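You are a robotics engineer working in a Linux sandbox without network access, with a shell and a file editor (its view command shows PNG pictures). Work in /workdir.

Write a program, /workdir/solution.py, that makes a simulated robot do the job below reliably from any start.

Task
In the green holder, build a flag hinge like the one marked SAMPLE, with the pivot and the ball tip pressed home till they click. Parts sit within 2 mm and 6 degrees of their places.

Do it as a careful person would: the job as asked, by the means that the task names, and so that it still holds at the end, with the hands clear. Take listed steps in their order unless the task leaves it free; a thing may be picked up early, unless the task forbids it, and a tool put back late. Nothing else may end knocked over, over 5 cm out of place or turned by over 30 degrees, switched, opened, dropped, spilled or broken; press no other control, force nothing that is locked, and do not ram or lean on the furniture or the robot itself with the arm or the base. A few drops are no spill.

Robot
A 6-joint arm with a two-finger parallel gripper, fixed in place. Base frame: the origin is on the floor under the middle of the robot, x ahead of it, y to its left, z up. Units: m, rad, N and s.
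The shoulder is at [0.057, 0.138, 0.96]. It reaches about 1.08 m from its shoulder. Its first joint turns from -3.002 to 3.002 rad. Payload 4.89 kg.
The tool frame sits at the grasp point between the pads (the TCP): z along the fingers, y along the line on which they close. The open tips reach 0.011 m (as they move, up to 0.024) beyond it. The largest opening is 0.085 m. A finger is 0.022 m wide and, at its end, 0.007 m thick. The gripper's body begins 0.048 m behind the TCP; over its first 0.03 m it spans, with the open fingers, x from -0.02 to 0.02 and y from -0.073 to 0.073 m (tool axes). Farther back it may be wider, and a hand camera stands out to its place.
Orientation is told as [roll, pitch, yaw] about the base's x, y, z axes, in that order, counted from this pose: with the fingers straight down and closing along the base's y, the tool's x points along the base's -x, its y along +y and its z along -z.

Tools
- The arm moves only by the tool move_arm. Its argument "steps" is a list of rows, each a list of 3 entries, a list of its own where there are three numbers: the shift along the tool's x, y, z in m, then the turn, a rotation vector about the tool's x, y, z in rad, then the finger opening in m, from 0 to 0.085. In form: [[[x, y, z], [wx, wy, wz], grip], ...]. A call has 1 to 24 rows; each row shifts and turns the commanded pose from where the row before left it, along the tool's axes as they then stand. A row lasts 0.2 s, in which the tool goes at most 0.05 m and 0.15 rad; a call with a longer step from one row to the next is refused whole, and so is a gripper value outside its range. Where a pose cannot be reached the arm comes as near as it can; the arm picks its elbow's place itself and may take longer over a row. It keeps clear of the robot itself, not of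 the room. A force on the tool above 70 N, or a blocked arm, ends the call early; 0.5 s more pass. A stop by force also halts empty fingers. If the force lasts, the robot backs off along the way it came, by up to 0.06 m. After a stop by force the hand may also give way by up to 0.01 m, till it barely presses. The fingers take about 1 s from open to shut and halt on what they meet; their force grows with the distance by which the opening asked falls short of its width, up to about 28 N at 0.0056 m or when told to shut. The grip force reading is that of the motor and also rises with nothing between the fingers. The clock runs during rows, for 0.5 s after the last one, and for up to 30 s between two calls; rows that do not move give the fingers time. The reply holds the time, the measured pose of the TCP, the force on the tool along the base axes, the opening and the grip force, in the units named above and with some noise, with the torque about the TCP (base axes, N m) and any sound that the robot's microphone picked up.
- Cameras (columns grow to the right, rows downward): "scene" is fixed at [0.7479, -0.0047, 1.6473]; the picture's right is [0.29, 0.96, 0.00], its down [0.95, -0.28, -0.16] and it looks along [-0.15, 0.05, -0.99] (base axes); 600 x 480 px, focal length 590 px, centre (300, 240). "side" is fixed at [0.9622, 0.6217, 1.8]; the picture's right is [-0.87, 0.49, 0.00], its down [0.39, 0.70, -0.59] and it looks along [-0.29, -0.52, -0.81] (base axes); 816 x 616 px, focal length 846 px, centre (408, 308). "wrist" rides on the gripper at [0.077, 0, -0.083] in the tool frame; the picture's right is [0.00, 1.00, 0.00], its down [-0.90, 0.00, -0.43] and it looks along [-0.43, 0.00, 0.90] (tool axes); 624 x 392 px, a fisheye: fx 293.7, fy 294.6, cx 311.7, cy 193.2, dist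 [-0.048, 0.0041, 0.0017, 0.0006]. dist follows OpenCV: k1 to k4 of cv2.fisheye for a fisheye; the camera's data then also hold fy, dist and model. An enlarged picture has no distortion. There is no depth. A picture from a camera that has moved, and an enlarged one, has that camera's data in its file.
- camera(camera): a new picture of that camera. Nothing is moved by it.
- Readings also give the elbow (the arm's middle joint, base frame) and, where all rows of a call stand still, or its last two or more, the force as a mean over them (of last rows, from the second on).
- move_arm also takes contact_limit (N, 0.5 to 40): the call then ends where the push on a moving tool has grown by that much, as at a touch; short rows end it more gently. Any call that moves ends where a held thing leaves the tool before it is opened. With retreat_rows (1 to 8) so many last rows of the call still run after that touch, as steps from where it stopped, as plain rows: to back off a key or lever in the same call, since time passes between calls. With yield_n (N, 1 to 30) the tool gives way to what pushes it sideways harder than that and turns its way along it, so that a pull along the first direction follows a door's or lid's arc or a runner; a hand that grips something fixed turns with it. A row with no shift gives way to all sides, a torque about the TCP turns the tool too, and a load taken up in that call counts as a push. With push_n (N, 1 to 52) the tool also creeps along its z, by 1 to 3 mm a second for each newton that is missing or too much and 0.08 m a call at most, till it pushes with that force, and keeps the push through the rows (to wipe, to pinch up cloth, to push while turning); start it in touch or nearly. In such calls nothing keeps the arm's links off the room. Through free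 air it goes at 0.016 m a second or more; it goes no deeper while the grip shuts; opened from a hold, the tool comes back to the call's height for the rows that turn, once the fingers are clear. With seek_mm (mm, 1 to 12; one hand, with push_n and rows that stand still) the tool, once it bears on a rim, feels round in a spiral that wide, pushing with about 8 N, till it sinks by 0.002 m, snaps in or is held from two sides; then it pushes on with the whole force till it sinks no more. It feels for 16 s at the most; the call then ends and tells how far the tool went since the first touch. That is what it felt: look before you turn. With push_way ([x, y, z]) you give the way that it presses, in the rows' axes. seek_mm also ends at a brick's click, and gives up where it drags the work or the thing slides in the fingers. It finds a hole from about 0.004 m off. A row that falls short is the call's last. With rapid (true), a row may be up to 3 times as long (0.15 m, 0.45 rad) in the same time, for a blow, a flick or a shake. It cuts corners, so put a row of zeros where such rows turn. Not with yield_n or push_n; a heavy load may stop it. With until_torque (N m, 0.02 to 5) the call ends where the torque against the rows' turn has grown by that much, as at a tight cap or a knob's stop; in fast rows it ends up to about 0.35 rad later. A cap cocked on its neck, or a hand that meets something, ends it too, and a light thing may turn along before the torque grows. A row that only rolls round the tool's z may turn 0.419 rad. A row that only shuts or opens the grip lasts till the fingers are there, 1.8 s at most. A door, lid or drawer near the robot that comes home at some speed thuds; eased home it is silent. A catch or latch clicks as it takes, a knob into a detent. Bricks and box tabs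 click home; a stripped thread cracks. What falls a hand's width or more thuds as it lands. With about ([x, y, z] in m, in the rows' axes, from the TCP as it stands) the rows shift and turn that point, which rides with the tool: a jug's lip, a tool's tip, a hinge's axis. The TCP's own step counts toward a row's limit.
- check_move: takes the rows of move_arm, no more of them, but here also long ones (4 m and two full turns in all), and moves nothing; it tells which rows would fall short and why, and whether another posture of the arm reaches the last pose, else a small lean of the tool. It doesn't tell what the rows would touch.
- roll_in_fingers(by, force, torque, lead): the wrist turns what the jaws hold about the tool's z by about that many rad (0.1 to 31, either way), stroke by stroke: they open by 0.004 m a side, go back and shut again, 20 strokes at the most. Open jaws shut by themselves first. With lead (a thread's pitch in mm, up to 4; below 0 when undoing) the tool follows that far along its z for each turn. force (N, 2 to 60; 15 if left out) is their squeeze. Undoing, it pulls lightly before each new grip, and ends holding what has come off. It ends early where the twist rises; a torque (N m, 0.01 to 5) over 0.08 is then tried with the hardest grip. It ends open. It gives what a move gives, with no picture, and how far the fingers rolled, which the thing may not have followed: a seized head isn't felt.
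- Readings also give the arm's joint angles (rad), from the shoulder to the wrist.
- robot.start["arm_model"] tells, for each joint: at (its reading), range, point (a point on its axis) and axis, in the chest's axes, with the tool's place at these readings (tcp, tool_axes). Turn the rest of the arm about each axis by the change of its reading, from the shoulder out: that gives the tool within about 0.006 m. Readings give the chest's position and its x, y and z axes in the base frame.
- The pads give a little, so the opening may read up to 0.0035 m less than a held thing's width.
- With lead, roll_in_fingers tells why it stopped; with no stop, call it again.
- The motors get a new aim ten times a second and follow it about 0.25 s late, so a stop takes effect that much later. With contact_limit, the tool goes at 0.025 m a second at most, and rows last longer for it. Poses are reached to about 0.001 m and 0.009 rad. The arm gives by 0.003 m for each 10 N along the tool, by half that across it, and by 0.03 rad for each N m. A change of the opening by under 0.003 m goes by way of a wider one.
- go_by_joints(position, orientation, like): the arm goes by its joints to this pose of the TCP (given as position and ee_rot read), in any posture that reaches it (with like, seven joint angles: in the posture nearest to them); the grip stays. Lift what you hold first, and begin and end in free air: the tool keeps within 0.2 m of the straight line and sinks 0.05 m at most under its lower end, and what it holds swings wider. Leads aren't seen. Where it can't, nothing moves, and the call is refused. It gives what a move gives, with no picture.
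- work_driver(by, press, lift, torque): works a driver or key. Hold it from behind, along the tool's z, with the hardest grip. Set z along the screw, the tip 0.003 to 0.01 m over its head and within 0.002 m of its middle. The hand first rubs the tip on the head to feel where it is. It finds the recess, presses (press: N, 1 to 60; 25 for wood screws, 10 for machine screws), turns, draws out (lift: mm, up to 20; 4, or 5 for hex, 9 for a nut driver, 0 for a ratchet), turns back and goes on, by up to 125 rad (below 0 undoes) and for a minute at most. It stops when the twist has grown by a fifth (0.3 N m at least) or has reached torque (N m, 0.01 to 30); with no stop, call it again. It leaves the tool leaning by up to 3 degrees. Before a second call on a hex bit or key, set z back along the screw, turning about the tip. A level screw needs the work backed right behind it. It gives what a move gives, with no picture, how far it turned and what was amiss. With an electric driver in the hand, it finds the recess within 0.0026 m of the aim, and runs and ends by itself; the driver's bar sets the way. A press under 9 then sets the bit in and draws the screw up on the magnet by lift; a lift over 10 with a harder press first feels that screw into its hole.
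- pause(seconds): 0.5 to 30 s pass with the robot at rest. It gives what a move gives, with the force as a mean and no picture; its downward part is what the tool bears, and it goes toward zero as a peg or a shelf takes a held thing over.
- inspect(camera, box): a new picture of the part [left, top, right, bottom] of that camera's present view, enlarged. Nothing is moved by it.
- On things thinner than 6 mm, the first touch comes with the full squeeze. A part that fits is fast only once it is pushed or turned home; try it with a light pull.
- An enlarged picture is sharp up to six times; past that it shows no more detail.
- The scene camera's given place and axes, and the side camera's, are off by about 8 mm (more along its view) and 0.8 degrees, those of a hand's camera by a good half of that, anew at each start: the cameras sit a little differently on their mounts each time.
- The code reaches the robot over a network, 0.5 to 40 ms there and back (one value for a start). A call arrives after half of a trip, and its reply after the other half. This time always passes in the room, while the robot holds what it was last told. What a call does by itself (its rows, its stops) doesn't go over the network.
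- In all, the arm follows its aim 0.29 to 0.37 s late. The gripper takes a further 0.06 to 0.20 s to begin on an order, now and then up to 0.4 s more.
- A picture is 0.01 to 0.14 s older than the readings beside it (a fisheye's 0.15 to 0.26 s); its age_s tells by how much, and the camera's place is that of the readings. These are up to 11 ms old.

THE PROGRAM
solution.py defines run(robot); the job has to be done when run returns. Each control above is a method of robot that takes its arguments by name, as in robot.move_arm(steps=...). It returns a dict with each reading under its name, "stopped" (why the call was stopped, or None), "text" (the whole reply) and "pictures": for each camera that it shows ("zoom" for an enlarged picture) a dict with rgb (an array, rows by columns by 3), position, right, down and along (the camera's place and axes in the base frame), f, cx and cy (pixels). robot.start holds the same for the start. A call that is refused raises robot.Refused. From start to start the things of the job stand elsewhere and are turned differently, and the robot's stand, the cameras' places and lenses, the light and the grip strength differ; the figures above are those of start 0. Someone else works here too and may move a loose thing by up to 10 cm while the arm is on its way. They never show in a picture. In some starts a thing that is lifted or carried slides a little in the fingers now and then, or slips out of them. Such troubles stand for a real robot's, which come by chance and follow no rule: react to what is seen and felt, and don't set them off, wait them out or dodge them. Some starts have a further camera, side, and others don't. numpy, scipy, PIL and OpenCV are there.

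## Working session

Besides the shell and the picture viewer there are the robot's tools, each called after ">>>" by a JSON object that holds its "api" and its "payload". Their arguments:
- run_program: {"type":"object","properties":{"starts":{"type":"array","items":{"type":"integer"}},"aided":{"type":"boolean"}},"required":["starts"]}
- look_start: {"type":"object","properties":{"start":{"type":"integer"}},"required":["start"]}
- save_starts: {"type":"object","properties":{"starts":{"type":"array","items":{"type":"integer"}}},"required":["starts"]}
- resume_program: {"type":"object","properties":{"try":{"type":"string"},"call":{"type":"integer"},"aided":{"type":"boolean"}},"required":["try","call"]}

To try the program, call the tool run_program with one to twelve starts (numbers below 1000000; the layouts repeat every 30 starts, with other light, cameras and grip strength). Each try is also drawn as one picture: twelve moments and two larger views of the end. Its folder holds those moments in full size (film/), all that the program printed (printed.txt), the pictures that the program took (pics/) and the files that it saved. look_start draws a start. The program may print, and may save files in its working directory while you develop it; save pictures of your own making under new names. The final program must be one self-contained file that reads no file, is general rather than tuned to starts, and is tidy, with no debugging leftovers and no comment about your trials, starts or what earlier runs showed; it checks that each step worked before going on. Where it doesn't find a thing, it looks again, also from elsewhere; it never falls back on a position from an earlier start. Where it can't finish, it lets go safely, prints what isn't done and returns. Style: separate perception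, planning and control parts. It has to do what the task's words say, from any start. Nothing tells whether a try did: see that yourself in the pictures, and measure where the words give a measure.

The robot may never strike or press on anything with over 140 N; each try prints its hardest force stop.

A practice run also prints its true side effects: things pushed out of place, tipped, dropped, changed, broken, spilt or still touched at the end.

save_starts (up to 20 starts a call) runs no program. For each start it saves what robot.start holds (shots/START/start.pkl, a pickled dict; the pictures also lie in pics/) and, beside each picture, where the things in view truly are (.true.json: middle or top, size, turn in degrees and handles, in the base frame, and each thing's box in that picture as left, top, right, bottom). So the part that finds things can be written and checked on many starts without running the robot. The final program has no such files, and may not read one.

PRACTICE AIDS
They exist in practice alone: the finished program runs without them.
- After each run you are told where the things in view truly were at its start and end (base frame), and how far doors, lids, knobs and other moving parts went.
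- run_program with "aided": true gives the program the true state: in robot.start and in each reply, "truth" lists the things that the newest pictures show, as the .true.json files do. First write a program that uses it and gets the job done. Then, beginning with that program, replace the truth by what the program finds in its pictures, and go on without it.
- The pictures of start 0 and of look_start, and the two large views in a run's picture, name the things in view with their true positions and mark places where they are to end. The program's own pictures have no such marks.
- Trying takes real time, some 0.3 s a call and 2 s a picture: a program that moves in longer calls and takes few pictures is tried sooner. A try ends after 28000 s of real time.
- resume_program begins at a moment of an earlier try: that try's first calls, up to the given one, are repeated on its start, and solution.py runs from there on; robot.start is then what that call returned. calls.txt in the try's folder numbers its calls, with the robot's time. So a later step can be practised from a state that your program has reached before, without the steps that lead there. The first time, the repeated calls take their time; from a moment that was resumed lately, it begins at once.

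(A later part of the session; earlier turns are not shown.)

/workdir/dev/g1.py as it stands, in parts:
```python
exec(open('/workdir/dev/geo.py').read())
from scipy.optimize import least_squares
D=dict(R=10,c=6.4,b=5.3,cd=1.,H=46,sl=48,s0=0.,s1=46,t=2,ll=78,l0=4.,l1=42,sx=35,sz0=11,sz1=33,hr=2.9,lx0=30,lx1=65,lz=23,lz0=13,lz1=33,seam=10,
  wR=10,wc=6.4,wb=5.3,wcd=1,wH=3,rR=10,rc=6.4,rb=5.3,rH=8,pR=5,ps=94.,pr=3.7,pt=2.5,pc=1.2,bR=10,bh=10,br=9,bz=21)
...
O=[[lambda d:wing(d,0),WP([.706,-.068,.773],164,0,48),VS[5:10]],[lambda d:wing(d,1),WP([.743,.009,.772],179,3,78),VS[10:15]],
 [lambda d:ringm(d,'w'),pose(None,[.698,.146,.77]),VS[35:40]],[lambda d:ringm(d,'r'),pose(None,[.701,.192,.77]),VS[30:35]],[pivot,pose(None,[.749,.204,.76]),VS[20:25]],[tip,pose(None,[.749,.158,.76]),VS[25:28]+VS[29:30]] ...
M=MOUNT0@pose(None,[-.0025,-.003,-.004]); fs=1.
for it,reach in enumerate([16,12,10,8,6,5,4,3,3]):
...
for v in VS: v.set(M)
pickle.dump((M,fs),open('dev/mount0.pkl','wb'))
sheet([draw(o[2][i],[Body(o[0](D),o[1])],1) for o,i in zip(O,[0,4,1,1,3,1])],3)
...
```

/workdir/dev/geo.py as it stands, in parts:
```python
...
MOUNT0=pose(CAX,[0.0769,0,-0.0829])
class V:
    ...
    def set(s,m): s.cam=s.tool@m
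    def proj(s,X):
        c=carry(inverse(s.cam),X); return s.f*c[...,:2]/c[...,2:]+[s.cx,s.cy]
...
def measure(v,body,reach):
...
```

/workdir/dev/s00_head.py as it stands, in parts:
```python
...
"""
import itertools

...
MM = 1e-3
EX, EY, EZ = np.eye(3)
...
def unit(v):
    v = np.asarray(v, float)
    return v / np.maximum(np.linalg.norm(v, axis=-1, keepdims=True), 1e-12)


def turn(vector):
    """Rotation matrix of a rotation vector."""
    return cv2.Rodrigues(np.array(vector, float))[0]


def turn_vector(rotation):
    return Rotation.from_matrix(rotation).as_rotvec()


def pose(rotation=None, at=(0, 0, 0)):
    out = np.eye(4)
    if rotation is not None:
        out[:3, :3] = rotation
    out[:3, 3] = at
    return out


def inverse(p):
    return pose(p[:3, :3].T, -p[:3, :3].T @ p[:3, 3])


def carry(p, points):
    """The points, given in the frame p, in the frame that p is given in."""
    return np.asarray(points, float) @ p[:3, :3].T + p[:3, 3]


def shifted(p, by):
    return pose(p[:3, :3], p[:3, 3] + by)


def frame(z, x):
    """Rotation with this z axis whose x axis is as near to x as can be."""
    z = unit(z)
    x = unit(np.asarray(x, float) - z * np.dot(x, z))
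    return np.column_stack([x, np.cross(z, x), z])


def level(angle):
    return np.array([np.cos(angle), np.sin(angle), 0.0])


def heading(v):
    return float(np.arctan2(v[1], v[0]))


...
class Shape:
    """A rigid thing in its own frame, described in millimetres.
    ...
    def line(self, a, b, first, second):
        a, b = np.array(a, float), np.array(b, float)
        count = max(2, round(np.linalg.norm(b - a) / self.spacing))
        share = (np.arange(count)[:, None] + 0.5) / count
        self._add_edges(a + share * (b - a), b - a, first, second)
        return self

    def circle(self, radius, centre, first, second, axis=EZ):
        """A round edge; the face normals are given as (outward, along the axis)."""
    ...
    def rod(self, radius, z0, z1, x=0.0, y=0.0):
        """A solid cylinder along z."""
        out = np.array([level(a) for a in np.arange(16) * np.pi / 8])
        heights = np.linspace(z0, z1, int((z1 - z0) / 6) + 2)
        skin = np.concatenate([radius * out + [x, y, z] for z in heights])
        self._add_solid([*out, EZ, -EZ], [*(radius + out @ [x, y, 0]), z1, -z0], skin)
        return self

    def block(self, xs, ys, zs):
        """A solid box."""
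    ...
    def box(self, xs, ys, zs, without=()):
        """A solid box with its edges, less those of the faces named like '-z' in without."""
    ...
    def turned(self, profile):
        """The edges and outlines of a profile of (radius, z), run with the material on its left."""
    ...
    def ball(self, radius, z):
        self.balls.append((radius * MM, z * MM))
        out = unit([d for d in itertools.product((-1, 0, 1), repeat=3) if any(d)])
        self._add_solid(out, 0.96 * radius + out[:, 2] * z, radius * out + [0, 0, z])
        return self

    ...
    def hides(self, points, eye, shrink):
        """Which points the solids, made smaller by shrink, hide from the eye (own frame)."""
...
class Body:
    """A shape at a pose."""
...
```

View /workdir/pics/a.png

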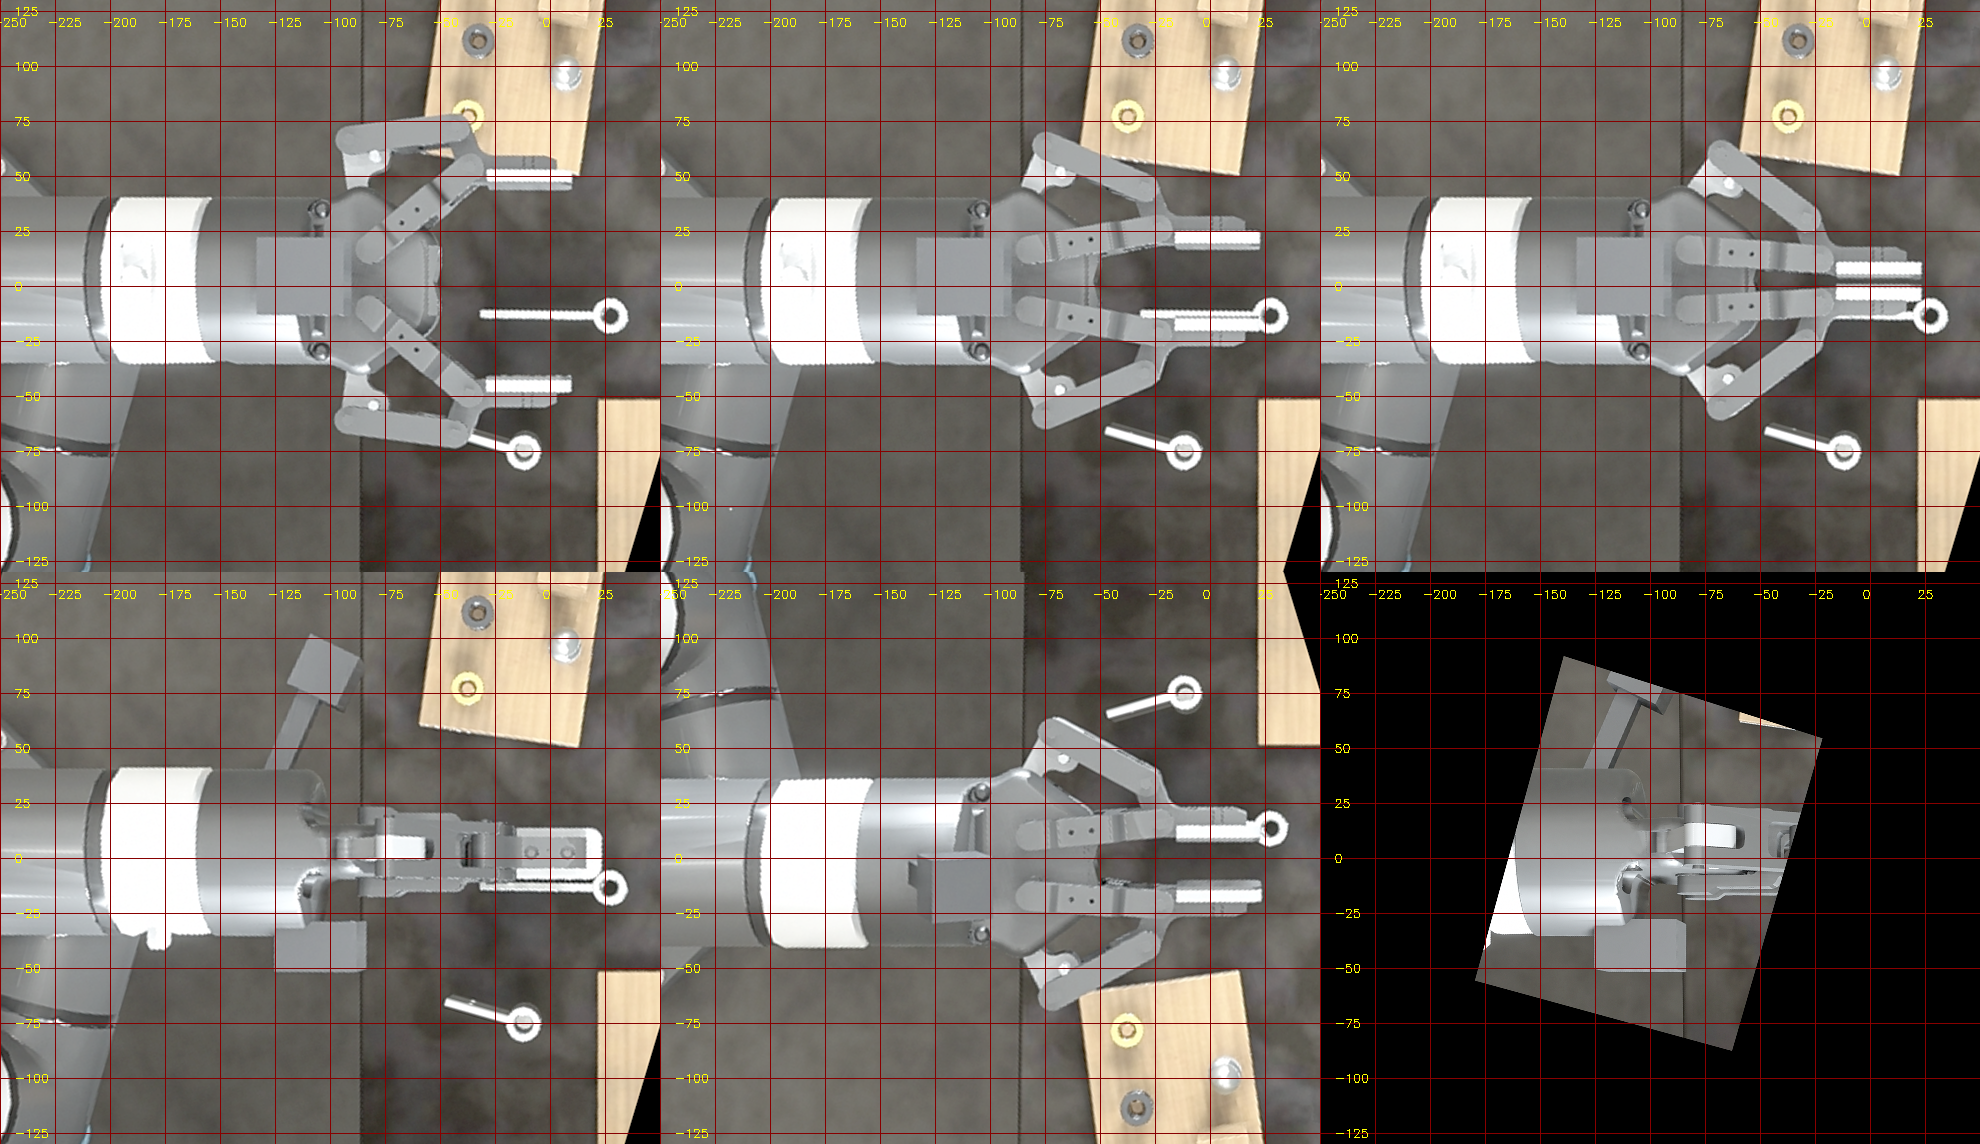

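```bash
cd /workdir; cat > dev/g6.py <<'EOF'
exec(open('/workdir/dev/geo.py').read())
src=open('dev/g1.py').read(); exec(src[src.index('D=dict'):src.index('O=[[')])
D.update(c=6.23,b=5.23,cd=1,l1=42,sx=34.2,sz0=12,sz1=34,lx0=30.2,lx1=64.4,seam=11,wR=9.7,wc=5.84,wb=5.23,wcd=.6,rc=5.8,rb=5.23,rH=7.5,pR=4.95,ps=93.5,pr=3.5,pt=2.3,bz=22)
R0=np.diag([-1.,1,-1])
for mode in ['cam','tcp','tcp+rot']:
  for base in (0,1):
    VS=[V(z,np.array([0.16,-1.23,1.38])*MM) for z in L]
    for v,z in zip(VS,L):
        if mode!='cam': v.tool[:3,3]=z['p0']
        if mode=='tcp+rot': v.tool[:3,:3]=Rotation.from_euler('xyz',z['e0']).as_matrix()@R0
    exec(src[src.index('O=[['):src.index('M=MOUNT0')])
    M,_=pickle.load(open('dev/mount0.pkl','rb')); sh=[o[0](D) for o in O]; nv=sum(len(o[2]) for o in O); VO=np.zeros((nv,2)); c0=[(v.cx,v.cy) for o in O for v in o[2]]; BR=np.zeros(3)
    for reach in [10,8,6,6,5,4,4,3,3,3]:
        rows=[];res=[];W=[];n=9+6*len(O)+2*nv;iv=0;sc=[]
        for j,(mk,P,vs) in enumerate(O):
            for v in vs:
                v.set(M); k_=v.f/np.linalg.norm(v.cam[:3,3]-P[:3,3])*MM; v.cx,v.cy=c0[iv]+VO[iv]*k_
                p,u,nn,st,off=measure(v,Body(sh[j],P),reach); f=lambda P_=P:((v.proj(carry(P_,p))-u)*nn).sum(1); r=f(); J=np.zeros((len(r),n)); J[:,9+6*len(O)+2*iv:][:,:2]=nn*k_; iv+=1
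                for k in range(6):
                    e=np.zeros(6);e[k]=1e-6; dl=pose(turn(e[3:]*20),e[:3]); v.set(M@dl); J[:,k]=(f()-r)*1e3; v.set(M); J[:,9+6*j+k]=(f(P@dl)-r)*1e3
                for k in range(3):
                    v.cam[:3,:3]=turn(np.eye(3)[k]*1e-6)@v.cam[:3,:3]; J[:,6+k]=(f()-r)*1e3; v.set(M)
                rows.append(J);res.append(r);W.append(np.minimum(st,10)/10)
        J=np.vstack(rows);r=np.concatenate(res);W=np.concatenate(W); pri=np.r_[np.ones(6)*.1,np.ones(3)*(0.01 if base else 1e6),np.ones(6*len(O))*1,np.ones(2*nv)*100]; x=np.zeros(n); x0=np.r_[np.zeros(n-2*nv),VO.ravel()]
        for k in range(8):
            w=W/(1+((r+J@x)/(reach/4))**2)**2; x=-np.linalg.solve(J.T@(J*w[:,None])+np.diag(pri),J.T@(w*r)+pri*x0)
        dl=lambda e:pose(turn(e[3:]*20*MM),e[:3]*MM); M=M@dl(x[:6]); VO+=x[-2*nv:].reshape(-1,2); BR+=x[6:9]
        for v in VS: c=v.tool@MOUNT0; c[:3,:3]=turn(x[6:9]*1e-3)@c[:3,:3]; v.tool=c@inverse(MOUNT0)
        for j in range(len(O)): O[j][1]=O[j][1]@dl(x[9+6*j:15+6*j])
    print(mode,base,'rms view offset',VO.std(0),np.median(abs(r)).round(3),BR,(inverse(MOUNT0)@M)[:3,3]*1e3,np.degrees(turn_vector((inverse(MOUNT0)@M)[:3,:3])),[np.round(o[1][2,3]*1e3,2) for o in O])
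EOF
python3 dev/g6.py
```

```text
cam 0 rms view offset [0.128 0.103] 0.332 [ 0. -0.  0.] [-3.199 -2.259 -2.765] [0.427 0.448 0.244] [np.float64(749.93), np.float64(750.27), np.float64(770.05), np.float64(770.07), np.float64(760.01), np.float64(759.33)]
cam 1 rms view offset [0.128 0.101] 0.337 [ 1.071 -0.699  0.439] [-3.209 -2.297 -2.79 ] [0.417 0.447 0.241] [np.float64(749.85), np.float64(750.32), np.float64(770.07), np.float64(770.1), np.float64(760.12), np.float64(759.37)]
tcp 0 rms view offset [0.128 0.104] 0.336 [-0.  0.  0.] [-3.11  -2.324 -2.751] [0.409 0.42  0.249] [np.float64(750.08), np.float64(750.16), np.float64(770.04), np.float64(770.04), np.float64(760.2), np.float64(759.22)]
tcp 1 rms view offset [0.129 0.103] 0.337 [-0.034  0.162  0.323] [-3.106 -2.329 -2.755] [0.408 0.411 0.269] [np.float64(750.08), np.float64(750.15), np.float64(770.03), np.float64(770.03), np.float64(760.19), np.float64(759.21)]
tcp+rot 0 rms view offset [0.132 0.125] 0.339 [-0.  0.  0.] [-3.192 -2.21  -2.806] [0.434 0.45  0.226] [np.float64(750.14), np.float64(750.25), np.float64(770.13), np.float64(770.04), np.float64(760.24), np.float64(759.27)]
tcp+rot 1 rms view offset [0.132 0.121] 0.343 [-0.016  0.231  0.615] [-3.182 -2.224 -2.806] [0.432 0.43  0.264] [np.float64(750.12), np.float64(750.21), np.float64(770.11), np.float64(770.05), np.float64(760.21), np.float64(759.25)]
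```

```bash
cd /workdir; cat > dev/s01_models.py <<'EOF'

KNUCKLE = 46            # height of a wing's knuckle, mm
BORE_FLOOR = 11         # height of the bottom of the short wing's blind bore, mm
PIVOT_LENGTH = 105
BOARD_TOP = 10          # thickness of the wooden boards, mm
HOLDER_FLOOR = 8        # thickness of the holder's base, mm
HOLDER_WALL = 16


def wing_shape(name, length, leaf, holes, blind):
    """Knuckle along z from its lower end, leaf along x."""
    mouth = [(6.25, KNUCKLE), (5.25, KNUCKLE - 1), (5.25, KNUCKLE - 2)]
    foot = [(0, 0)] if blind else [(r, KNUCKLE - z) for r, z in mouth[::-1]]
    shape = Shape(name).turned([*foot, (10, 0), (10, KNUCKLE), *mouth]).rod(10, 0, KNUCKLE)
    shape.box((10, length), (-2, 2), leaf, without=["-x"])
    for (x, z), side in itertools.product(holes, (-1, 1)):
        shape.circle(2.9, (x, 2 * side, z), (0, side), (0, side), EY)
    if blind:
        shape.circle(10, (0, 0, BORE_FLOOR), (1, 0), (1, 0))
    return shape


def ring_shape(name, radius, height):
    profile = [(5.25, 1), (5.8, 0), (radius, 0), (radius, height), (5.8, height), (5.25, height - 1)]
    return Shape(name, 1.0).turned(profile).rod(radius, 0, height)


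def pivot_shape():
    shape = Shape("pivot").turned([(0, 0), (3.8, 0), (4.95, 1.2), (4.95, 93.6), (4.0, 95)])
    shape.turned([(3.5, 95), (3.5, 103.7), (2.3, PIVOT_LENGTH), (0, PIVOT_LENGTH)])
    return shape.rod(5, 0, 95).rod(3.5, 95, PIVOT_LENGTH)


def tip_shape():
    shape = Shape("ball tip", 1.0).turned([(3.7, 1), (4.4, 0), (10, 0), (10, 9.7), (8, 11.2)])
    return shape.rod(10, 0, 10).ball(9, 21.3)


def holder_shape():
    """Origin on the floor of the pocket under the knuckle's axis, x along the leaf's slot."""
    shape = Shape("holder", 2.0).box((-41.8, 79.8), (-23.8, 23.8), (-HOLDER_FLOOR, 0))
    wall = (0, HOLDER_WALL + 0.2)
    for side in (-1, 1):
        shape.box((-10.25, 10.25), sorted((12.4 * side, 18 * side)), wall, without=["-z"])
        shape.box((22.3, 48.4), sorted((4.35 * side, 18 * side)), wall, without=["-z"])
        shape.box(sorted((19 + 31.5 * side, 19 + 37 * side)), (-18, 18), wall, without=["-z"])
        for x0, x1 in ((-18, 10), (22, 56)):
            shape.line((x0, 18 * side, 0), (x1, 18 * side, 0), side * EY, side * EY)
        shape.line((19 + 37 * side, -18, 0), (19 + 37 * side, 18, 0), side * EX, side * EX)
        bolt = [[19 + 50.1 * side, 0, 4] + 6.1 * level(np.pi * (2 * i + 1) / 6) for i in range(7)]
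        for a, b in itertools.pairwise(bolt):
            shape.line(a, b, EZ, EZ)
        shape.rod(6, 0, 4, x=19 + 50.1 * side)
    return shape


RING_PEGS = [(-46, -22, 20), (0, -22, 20), (46, -22, 20)]     # seats on the parts board, mm
PIVOT_SOCKET = (-35, 27, BOARD_TOP)


def parts_board_shape():
    shape = Shape("parts board", 3.0).box((-70, 70), (-50, 50), (0, BOARD_TOP), without=["-z"])
    shape.box((-50, -20), (12, 42), (BOARD_TOP, 45.3), without=["-z"])
    for x, y, z in RING_PEGS:
        shape.rod(7, BOARD_TOP, z, x, y)
    return shape


def peg_board_shape():
    shape = Shape("peg board", 3.0).box((-62, 62), (-50, 50), (0, BOARD_TOP), without=["-z"])
    return shape.circle(4.3, (35, 24, 36), (0, 1), (0, 1)).rod(4.5, BOARD_TOP, 36, 35, 24)


def sample_shape():
    """Origin on the bench under the hinge's axis, x along the short wing's leaf."""
    foot = 30
    shape = Shape("sample", 3.0).box((-80, 50), (-20, 20), (0, foot), without=["-z"])
    shape.turned([(10, foot), (10, foot + 116), (8, foot + 117.5)]).rod(10, foot, foot + 116)
    shape.box((10, 48), (-2, 2), (foot, foot + 46), without=["-x", "-z"])
    shape.box((-78, -10), (-2, 2), (foot + 64, foot + 102), without=["+x"])
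    return shape.ball(9, foot + 127.3)


SHORT = wing_shape("short wing", 48, (0, KNUCKLE), [(34.2, 12), (34.2, 34)], blind=True)
LONG = wing_shape("long wing", 78, (4, 42), [(30.2, 23), (64.4, 13), (64.4, 33)], blind=False)
WASHER = ring_shape("washer", 9.7, 3)
RACE = ring_shape("ball race", 10, 7.6)
PIVOT = pivot_shape()
TIP = tip_shape()
HOLDER = holder_shape()
PARTS_BOARD = parts_board_shape()
PEG_BOARD = peg_board_shape()
SAMPLE = sample_shape()
WINGS = (SHORT, LONG)
RINGS = (WASHER, RACE)

# The hinge from the bottom up: each part with the height of its lower end in the holder, mm.
HINGE = [(SHORT, 0), (PIVOT, BORE_FLOOR), (WASHER, 46), (RACE, 49), (WASHER, 57), (LONG, 60),
         (TIP, 106)]

WIDEST = 0.085          # largest finger opening
PAD = 11                # half the width of a finger, mm


def finger_reach(opening):
    """How far the finger tips stand out beyond the TCP."""
    return np.sqrt(57.15 ** 2 - max(opening / MM / 2 - 6.2, 0) ** 2) * MM - 33.15 * MM


@functools.lru_cache(maxsize=None)
def hand_shape(opening_mm):
    """The gripper with its camera and the last link of the arm, in the tool frame."""
    tip, half = finger_reach(opening_mm * MM) / MM, opening_mm / 2
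    shape = Shape("hand")
    for side in (-1, 1):
        def across(inner, outer):
            return sorted((side * inner, side * outer))
        shape.block((-PAD, PAD), across(half, half + 7), (tip - 38, tip))
        shape.block((-8, 8), across(half + 7, half + 13), (tip - 38, tip - 7))
        shape.block((-18, 18), across(half + 2, half + 29), (tip - 56, tip - 38))
    shape.block((-20, 20), (-58 - half * 0.4, 58 + half * 0.4), (-100, -48))
    shape.block((-55, -30), (-16, 16), (-126, -84)).block((38, 101), (-16, 16), (-132, -84))
    return shape.rod(40, -215, -100)


def hand(tool, opening):
    return Body(hand_shape(round(opening / MM)), tool)

EOF
sed -i 's/^import itertools/import functools\nimport itertools/' dev/s00_head.py
cat > dev/s02_fit.py <<'EOF'

# ======================================================================================
# Perception: pictures, and fitting shapes to their edges
# ======================================================================================

NOMINAL_MOUNT = pose(frame([-0.4303, 0, 0.9027], EY), [0.0769, 0, -0.0829])
BINS = 8                # number of edge directions that are told apart
PICTURE_JITTER = 0.12 * MM


class Mount:
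    """The wrist camera's pose in the tool frame; all its pictures share one."""

    def __init__(self):
        self.pose = NOMINAL_MOUNT.copy()


def gradients(rgb, blur):
    """Colour structure tensor (xx, xy, yy) and the strength that counts as an edge."""
    smooth = cv2.GaussianBlur(rgb.astype(np.float32), (0, 0), blur)
    gx, gy = (cv2.Sobel(smooth, cv2.CV_32F, *d, scale=0.125) for d in ((1, 0), (0, 1)))
    tensor = np.dstack([(gx * gx).mean(2), (gx * gy).mean(2), (gy * gy).mean(2)])
    strength = np.sqrt(tensor[::3, ::3, 0] + tensor[::3, ::3, 2])
    return tensor, max(1.3, 2.2 * float(np.median(strength[strength > 0.01])))


def edge_maps(rgb, tolerance, valid=None):
    """For each edge direction, how near each pixel is to such an edge (0 to 255)."""
    tensor, floor = gradients(rgb, 0.8)
    xx, xy, yy = cv2.split(tensor)
    strength = np.sqrt(xx + yy)
    angle = 0.5 * np.arctan2(2 * xy, xx - yy)
    steps = [(16 * strength * f(angle)).astype(np.int16) for f in (np.cos, np.sin)]
    ridge = cv2.Canny(*steps, 16 * floor, 16 * floor, L2gradient=True) > 0
    ridge &= strength > 1.5 * cv2.GaussianBlur(strength, (0, 0), 4) - 6
    if valid is not None:
        ridge &= valid
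    maps = np.zeros((BINS, *ridge.shape), np.uint8)
    for k in range(BINS):
        along = ridge & (np.abs(np.cos(angle - k * np.pi / BINS)) > np.cos(0.85 * np.pi / BINS))
        for edges, worth in ((along, 150), (along & (strength > 2.5 * floor), 255)):
            away = cv2.distanceTransform((~edges).astype(np.uint8), cv2.DIST_L2, 3)
            near = worth * np.clip(1 - (np.minimum(away, tolerance) / tolerance) ** 2, 0, 1)
            maps[k] = np.maximum(maps[k], near.astype(np.uint8))
    return maps


def direction_bin(normals):
    return np.round(np.arctan2(normals[:, 1], normals[:, 0]) * BINS / np.pi).astype(int) % BINS


class View:
    """An undistorted picture from the wrist camera."""

    def __init__(self, picture, tool, opening, mount):
        self.rgb, self.f = picture["rgb"], picture["f"]
        self.centre = np.array([picture["cx"], picture["cy"]]) - 0.5
        self.size = np.array(self.rgb.shape[1::-1])
        self.tool, self.hand, self.mount = tool, hand(tool, opening), mount
        self.tensor, self.floor = gradients(self.rgb, 0.9)
        self._maps = {}

    @property
    def eye(self):
        return self.tool @ self.mount.pose

    def project(self, points):
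        local = carry(inverse(self.eye), points)
        return self.f * local[..., :2] / np.maximum(local[..., 2:], 1e-3) + self.centre

    def inside(self, pixels, margin=2):
        return ((pixels > margin) & (pixels < self.size - 1 - margin)).all(axis=-1)

    def scale(self, point):
        """Pixels per metre at a point."""
        return self.f / max(carry(inverse(self.eye), point)[2], 1e-3)

    def unhidden(self, points, others):
        eye = self.eye[:3, 3]
        seen = np.ones(len(points), bool)
        for other in (self.hand, *others):
            back = inverse(other.pose)
            shrink = -0.2 * MM if other is self.hand else 0.6 * MM
            seen &= ~other.shape.hides(carry(back, points), carry(back, eye), shrink)
        return seen

    def outline(self, body, others=()):
        """The body's visible edge points (own frame), their pixels and their picture normals."""
        eye = carry(inverse(body.pose), self.eye[:3, 3])
        points, tangents = body.shape.outline(eye)
        world = carry(body.pose, points)
        pixels = self.project(world)
        step = self.project(world + MM * tangents @ body.pose[:3, :3].T) - pixels
        keep = self.inside(pixels) & (np.linalg.norm(step, axis=1) > 0.2 * MM * self.scale(body.at))
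        keep[keep] = ~body.shape.hides(points[keep], eye, 1.1 * MM)
        keep[keep] = self.unhidden(world[keep], others)
        return points[keep], pixels[keep], unit(step[keep])[:, ::-1] * [-1, 1]

    def edges_across(self, pixels, normals, reach):
        """Offsets and weights of the three best edges along each normal, within reach pixels."""
        steps = np.arange(-int(reach) - 1, int(reach) + 2)
        grid = (pixels[:, None] + steps[:, None] * normals[:, None]).astype(np.float32)
        xx, xy, yy = cv2.split(cv2.remap(self.tensor, grid, None, cv2.INTER_LINEAR))
        nx, ny = normals[:, :1], normals[:, 1:]
        across = nx * nx * xx + 2 * nx * ny * xy + ny * ny * yy
        strength = np.sqrt(np.maximum(across - 3 * (xx + yy - across), 0))
        before, here, after = strength[:, :-2], strength[:, 1:-1], strength[:, 2:]
        peak = (here >= before) & (here > after) & (here > self.floor)
        offset = steps[1:-1] + 0.5 * (before - after) / np.minimum(before - 2 * here + after, -1e-6)
        weight = np.where(peak, np.minimum(here / (10 * self.floor), 1) ** 0.6, 0)
        best = np.argsort(-weight * np.exp(-(steps[1:-1] / reach) ** 2), axis=1)[:, :3]
        weight = np.take_along_axis(weight, best, 1)
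        return np.where(weight > 0, np.take_along_axis(offset, best, 1), 0), weight

    def maps(self, point, tolerance):
        """Edge maps for things near a point, and the factor by which they are reduced."""
        scale = self.scale(point)
        factor = min(1.0, round(2.5 / (scale * MM), 1) or 0.1)
        key = factor, max(2, round(tolerance * scale * factor))
        if key not in self._maps:
            small = cv2.resize(self.rgb, None, fx=factor, fy=factor, interpolation=cv2.INTER_AREA)
            self._maps[key] = edge_maps(small, key[1])
        return self._maps[key], factor

    def colours(self, points, others=()):
        """The colours at those of the points that are in view."""
        pixels = self.project(points)
        pixels = np.round(pixels[self.inside(pixels) & self.unhidden(points, others)]).astype(int)
        return self.rgb[pixels[:, 1], pixels[:, 0]].astype(float)


def shift_scores(views, body, shifts, others=(), tolerance=1.2 * MM):
    """For each shift of the body, the share of its outline that falls on edges."""
    total, count = np.zeros(len(shifts)), 1e-9
    for view in views:
        points, _, normals = view.outline(body, others)
        if len(points) < 8:
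            continue
        pick = np.linspace(0, len(points) - 1, min(len(points), 140)).astype(int)
        maps, factor = view.maps(body.middle, tolerance)
        pixels = (view.project(carry(body.pose, points[pick]) + shifts[:, None]) + 0.5) * factor
        pixels = np.clip(pixels.astype(int), 0, np.array(maps.shape[:0:-1]) - 1)
        total += maps[direction_bin(normals[pick]), pixels[..., 1], pixels[..., 0]].sum(axis=1) / 255
        count += len(pick)
    return total / count


def lattice(spans, step, axes=np.eye(3)):
    """Shifts on a grid that runs from -span to span along each of the axes (columns)."""
    ticks = [np.arange(-int(span / step), int(span / step) + 1) * step for span in spans]
    return np.stack(np.meshgrid(*ticks), -1).reshape(-1, 3) @ axes.T


def best_shift(views, body, shifts, others=()):
    scores = shift_scores(views, body, shifts, others)
    best = int(np.argmax(scores - 2 * np.linalg.norm(shifts, axis=1)))
    return Body(body.shape, shifted(body.pose, shifts[best]), float(scores[best]))


class Matches:
    """Edge points of a body in one view, with the picture's edges near them."""

    def __init__(self, view, body, reach, others=()):
        self.view = view
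        self.points, self.pixels, self.normals = view.outline(body, others)
        self.scale = view.scale(body.middle)
        self.reach = max(2.5, reach * self.scale)
        self.offsets = self.weights = np.zeros((0, 3))
        if len(self.points):
            self.offsets, self.weights = view.edges_across(self.pixels, self.normals, self.reach)

    def pull(self, where, jitter, sharpness):
        """Residuals (pixels), their weights, and their gradients by the points' places."""
        eye = self.view.eye
        world = carry(where, self.points)
        local = carry(inverse(eye), world)
        moved = self.view.project(world) + jitter * self.scale - self.pixels
        misses = (moved * self.normals).sum(axis=1)[:, None] - self.offsets
        spread = max(0.6, self.reach / sharpness)
        belief = self.weights * np.exp(-0.5 * (misses / spread) ** 2)
        total = belief.sum(axis=1) + 1e-12
        residuals = (belief * misses).sum(axis=1) / total
        weights = total / (total + 0.15) / (4 * spread ** 2)
        depthwise = -(self.normals * local[:, :2]).sum(axis=1) / local[:, 2]
        slopes = np.column_stack([self.normals, depthwise]) * (self.view.f / local[:, 2:])
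        return world, residuals, weights, slopes @ eye[:3, :3].T

    def support(self):
        """How many of the points have an edge right at them."""
        close = np.abs(self.offsets) < max(1.2, 0.3 * MM * self.scale)
        return float(np.minimum((self.weights * close).max(axis=1, initial=0) * 2.5, 1).sum())


class Doubt:
    """How far a body may be from its guessed pose: along and about three axes (columns)."""

    def __init__(self, along, about, axes=np.eye(3)):
        self.axes = axes
        self.weights = 1 / np.concatenate([np.broadcast_to(along, 3), np.broadcast_to(about, 3)]) ** 2


def adjust(matches, body, guess, doubt, jitters, mount=None, sharpness=(2, 2.5, 3, 4, 5)):
    """Gauss-Newton steps on the body's pose, each picture's small jitter and perhaps the mount."""
    size = 12 + jitters.size
    prior = np.concatenate([doubt.weights, [(8 * MM) ** -2] * 3, [0.015 ** -2] * 3,
                            [PICTURE_JITTER ** -2] * jitters.size])
    for sharp in sharpness:
        middle = body.middle
        state = np.zeros(size)
        state[:3] = (middle - guess.middle) @ doubt.axes
        state[3:6] = turn_vector(body.pose[:3, :3] @ guess.pose[:3, :3].T) @ doubt.axes
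        state[12:] = jitters.ravel()
        if mount:
            error = inverse(NOMINAL_MOUNT) @ mount.pose
            state[6:12] = [*error[:3, 3], *turn_vector(error[:3, :3])]
        normal, right = np.diag(prior), -prior * state
        for i, match in enumerate(matches):
            world, residuals, weights, slopes = match.pull(body.pose, jitters[i], sharp)
            jacobian = np.zeros((len(world), size))
            jacobian[:, :3] = slopes @ doubt.axes
            jacobian[:, 3:6] = np.cross(world - middle, slopes) @ doubt.axes
            jacobian[:, 12 + 2 * i:14 + 2 * i] = match.normals * match.scale
            if mount:
                eye = match.view.eye
                jacobian[:, 6:9] = -slopes @ eye[:3, :3]
                jacobian[:, 9:12] = -np.cross(world - eye[:3, 3], slopes) @ eye[:3, :3]
            normal += jacobian.T @ (jacobian * weights[:, None])
            right -= jacobian.T @ (weights * residuals)
        step = np.linalg.solve(normal, right)
        rotation = turn(doubt.axes @ step[3:6])
        body = Body(body.shape, pose(rotation @ body.pose[:3, :3],
                                     middle + rotation @ (body.at - middle) + doubt.axes @ step[:3]))
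        jitters += step[12:].reshape(-1, 2)
        if mount:
            mount.pose = mount.pose @ pose(turn(step[9:12]), step[6:9])
    return body


def quality(views, body, others=()):
    """The share of the body's visible outline that the pictures show."""
    matches = [Matches(view, body, 0.5 * MM, others) for view in views]
    return sum(m.support() for m in matches) / max(sum(len(m.points) for m in matches), 30)


def fit(views, start, doubt, others=(), reaches=(2.0, 1.2, 0.7, 0.5), guess=None):
    """The pose near start at which the shape's outline lies best on the pictures' edges."""
    body, jitters = start, np.zeros((len(views), 2))
    for reach in reaches:
        matches = [Matches(view, body, reach * MM, others) for view in views]
        body = adjust(matches, body, guess or start, doubt, jitters)
    body.quality = quality(views, body, others)
    return body


def calibrate(views, holders, mount):
    """Sets the mount from the holder as fitted in each view alone; returns the holder."""
    doubt, jitters = Doubt(20 * MM, (0.01, 0.01, 0.2)), np.zeros((len(views), 2))
    guess = Body(HOLDER, pose(turn(EZ * heading(holders[0].pose[:3, 0])), holders[0].at))
    matches = [Matches(view, holder, 0.5 * MM) for view, holder in zip(views, holders)]
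    holder = adjust(matches, guess, guess, doubt, jitters, mount, np.geomspace(0.02, 4, 14))
    for _ in range(3):
        matches = [Matches(view, holder, 0.6 * MM) for view in views]
        holder = adjust(matches, holder, guess, doubt, jitters, mount)
    holder.quality = quality(views, holder)
    return holder

EOF
cat > dev/lib.py <<'EOF'
import glob,pickle,time,sys,json,re
for _f in sorted(glob.glob('/workdir/dev/s[0-9][0-9]_*.py')): exec(compile(open(_f).read(),_f,'exec'))
np.set_printoptions(suppress=True,linewidth=170,precision=3)
def draw(v,bodies,k=1,others=()):
    im=cv2.resize(v.rgb,None,fx=k,fy=k,interpolation=cv2.INTER_CUBIC)
    for b in bodies:
        for u in v.outline(b,others)[1]: cv2.circle(im,tuple(np.round(((u+.5)*k-.5)*16).astype(int).tolist()),14,(255,0,0),-1,cv2.LINE_AA,4)
    return im
def sheet(ims,cols,name='/workdir/pics/a.png',scale=1):
    ims=list(ims)
    while len(ims)%cols: ims.append(ims[0]*0)
    M=np.vstack([np.hstack(ims[i:i+cols]) for i in range(0,len(ims),cols)]); cv2.imwrite(name,cv2.resize(M,None,fx=scale,fy=scale,interpolation=cv2.INTER_AREA)[...,::-1])
def show(b): return f"{b.shape.name} {np.round(b.at*1e3,2)} axis {np.round(b.pose[:3,2],3)} yaw {np.degrees(heading(b.pose[:3,0])):.1f} q {b.quality:.2f}"
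EOF
cat > dev/t1.py <<'EOF'
exec(open('/workdir/dev/lib.py').read())
L=pickle.load(open('/workdir/runs/004_start0/geo0.pkl','rb')); mount=Mount()
VS=[View(z,pose(frame(z['along'],z['right'])@NOMINAL_MOUNT[:3,:3].T,z['p0']),z['w'],mount) for z in L]
t=time.time(); H=Body(HOLDER,pose(turn(EZ*-1.56),[.862,.083,.758])); hs=[]
for v in VS[:5]:
    b=best_shift([v],H,lattice((.012,.012,.004),.001,v.eye[:3,:3])); q=b.quality; b=fit([v],b,Doubt(.01,.03)); hs.append(b); print(round(q,2),show(b))
h=calibrate(VS[:5],hs,mount); e=inverse(NOMINAL_MOUNT)@mount.pose; print(show(h),e[:3,3]*1e3,np.degrees(turn_vector(e[:3,:3])),time.time()-t)
for sh,p,vs in [(SHORT,pose(turn(EZ*2.87),[.726,-.074,.75]),VS[5:10]),(LONG,pose(turn(EZ*3.12),[.777,.009,.75]),VS[10:15]),(WASHER,pose(None,[.698,.146,.77]),VS[35:40]),(RACE,pose(None,[.701,.192,.77]),VS[30:35]),(PIVOT,pose(None,[.749,.204,.76]),VS[20:25]),(TIP,pose(None,[.749,.158,.76]),VS[25:28]+VS[29:30])]:
    t=time.time(); b=fit(vs,Body(sh,p),Doubt(.005,.1)); print(show(b),round(time.time()-t,2),[round(quality([v],b),2) for v in vs])
    for pair in ((0,1),(2,3),(0,3)): print('    ',show(fit([vs[i] for i in pair],Body(sh,p),Doubt(.005,.1))))
s=Body(SAMPLE,pose(turn(EZ*-np.pi/2),[.97,-.051,.75])); s=best_shift(VS[45:48],s,lattice((.04,.02,.004),.002)); s=fit(VS[45:48],s,Doubt(.005,.05)); print(show(s))
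sheet([draw(v,[s]) for v in VS[45:48]]+[draw(VS[i],[VS[i].hand and Body(Shape('x').box((-11,11),(w/2,w/2+7),(finger_reach(w*MM)/MM-38,finger_reach(w*MM)/MM)),VS[i].tool)]) for i,w in((50,40.7),(51,20.4),(52,10.5))],3)
EOF
python3 dev/t1.py
```

```text
0.78 holder [858.65  80.41 757.81] axis [-0.001 -0.01   1.   ] yaw -90.0 q 0.78
0.75 holder [862.94  80.97 758.07] axis [0.003 0.005 1.   ] yaw -90.0 q 0.79
0.83 holder [862.2   85.54 753.86] axis [0.001 0.008 1.   ] yaw -89.8 q 0.77
0.85 holder [864.57  86.03 758.7 ] axis [-0.005  0.01   1.   ] yaw -90.1 q 0.81
0.71 holder [860.38  89.6  757.03] axis [-0.011 -0.003  1.   ] yaw -90.0 q 0.76
holder [858.78  80.35 756.91] axis [-0.012 -0.001  1.   ] yaw -90.1 q 0.29 [-2.782 -0.004  0.996] [0.151 0.734 0.476] 2.086695432662964
short wing [725.29 -74.6  752.25] axis [-0.003 -0.004  1.   ] yaw 164.9 q 0.22 0.34 [0.14, 0.25, 0.2, 0.21, 0.27]
     short wing [724.52 -74.89 752.85] axis [ 0.007 -0.009  1.   ] yaw 164.4 q 0.25
     short wing [727.51 -76.65 749.75] axis [-0.006  0.004  1.   ] yaw 163.9 q 0.48
     short wing [726.31 -74.85 752.3 ] axis [-0.019  0.02   1.   ] yaw 164.9 q 0.35
long wing [778.5   10.61 751.04] axis [-0.003 -0.02   1.   ] yaw 179.0 q 0.31 0.26 [0.09, 0.15, 0.67, 0.56, 0.21]
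     long wing [777.17   7.97 751.34] axis [-0.018  0.038  0.999] yaw 179.5 q 0.18
     long wing [780.82   9.96 751.04] axis [-0.047 -0.009  0.999] yaw 179.1 q 0.69
     long wing [779.82  10.3  752.33] axis [-0.071 -0.01   0.997] yaw 179.2 q 0.34
washer [697.26 146.62 771.51] axis [0.035 0.055 0.998] yaw 6.4 q 0.36 0.21 [0.56, 0.38, 0.2, 0.32, 0.32]
     washer [697.2  146.54 771.68] axis [0.024 0.037 0.999] yaw 7.9 q 0.48
     washer [697.23 146.87 771.91] axis [-0.032  0.014  0.999] yaw -0.2 q 0.30
     washer [698.48 146.09 770.56] axis [-0.128 -0.019  0.992] yaw 0.3 q 0.35
ball race [700.12 193.68 771.15] axis [ 0.001 -0.113  0.994] yaw 0.3 q 0.30 0.2 [0.07, 0.39, 0.19, 0.36, 0.49]
     ball race [699.92 192.77 770.41] axis [ 0.113 -0.059  0.992] yaw 0.4 q 0.30
     ball race [699.6  191.89 770.48] axis [0.008 0.066 0.998] yaw 3.6 q 0.31
     ball race [699.57 191.61 770.34] axis [0.013 0.102 0.995] yaw 2.9 q 0.26
pivot [750.38 206.06 759.53] axis [-0.004 -0.006  1.   ] yaw 6.5 q 0.27 0.31 [0.17, 0.39, 0.11, 0.46, 0.14]
     pivot [751.07 204.03 759.04] axis [-0.006  0.005  1.   ] yaw 13.5 q 0.36
     pivot [757.41 205.46 759.55] axis [-0.071 -0.     0.997] yaw 0.0 q 0.43
     pivot [752.92 205.7  758.79] axis [-0.022 -0.005  1.   ] yaw 9.0 q 0.35
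ball tip [747.82 158.87 758.96] axis [ 0.103 -0.029  0.994] yaw 0.4 q 0.30 0.2 [0.23, 0.24, 0.32, 0.39]
     ball tip [747.23 159.43 759.22] axis [ 0.024 -0.052  0.998] yaw -0.0 q 0.34
     ball tip [749.26 156.05 763.44] axis [0.099 0.169 0.981] yaw -3.6 q 0.58
     ball tip [747.66 155.99 758.72] axis [0.096 0.094 0.991] yaw -0.3 q 0.38
sample [986.6  -37.36 749.28] axis [-0.011 -0.008  1.   ] yaw -90.2 q 0.46
```

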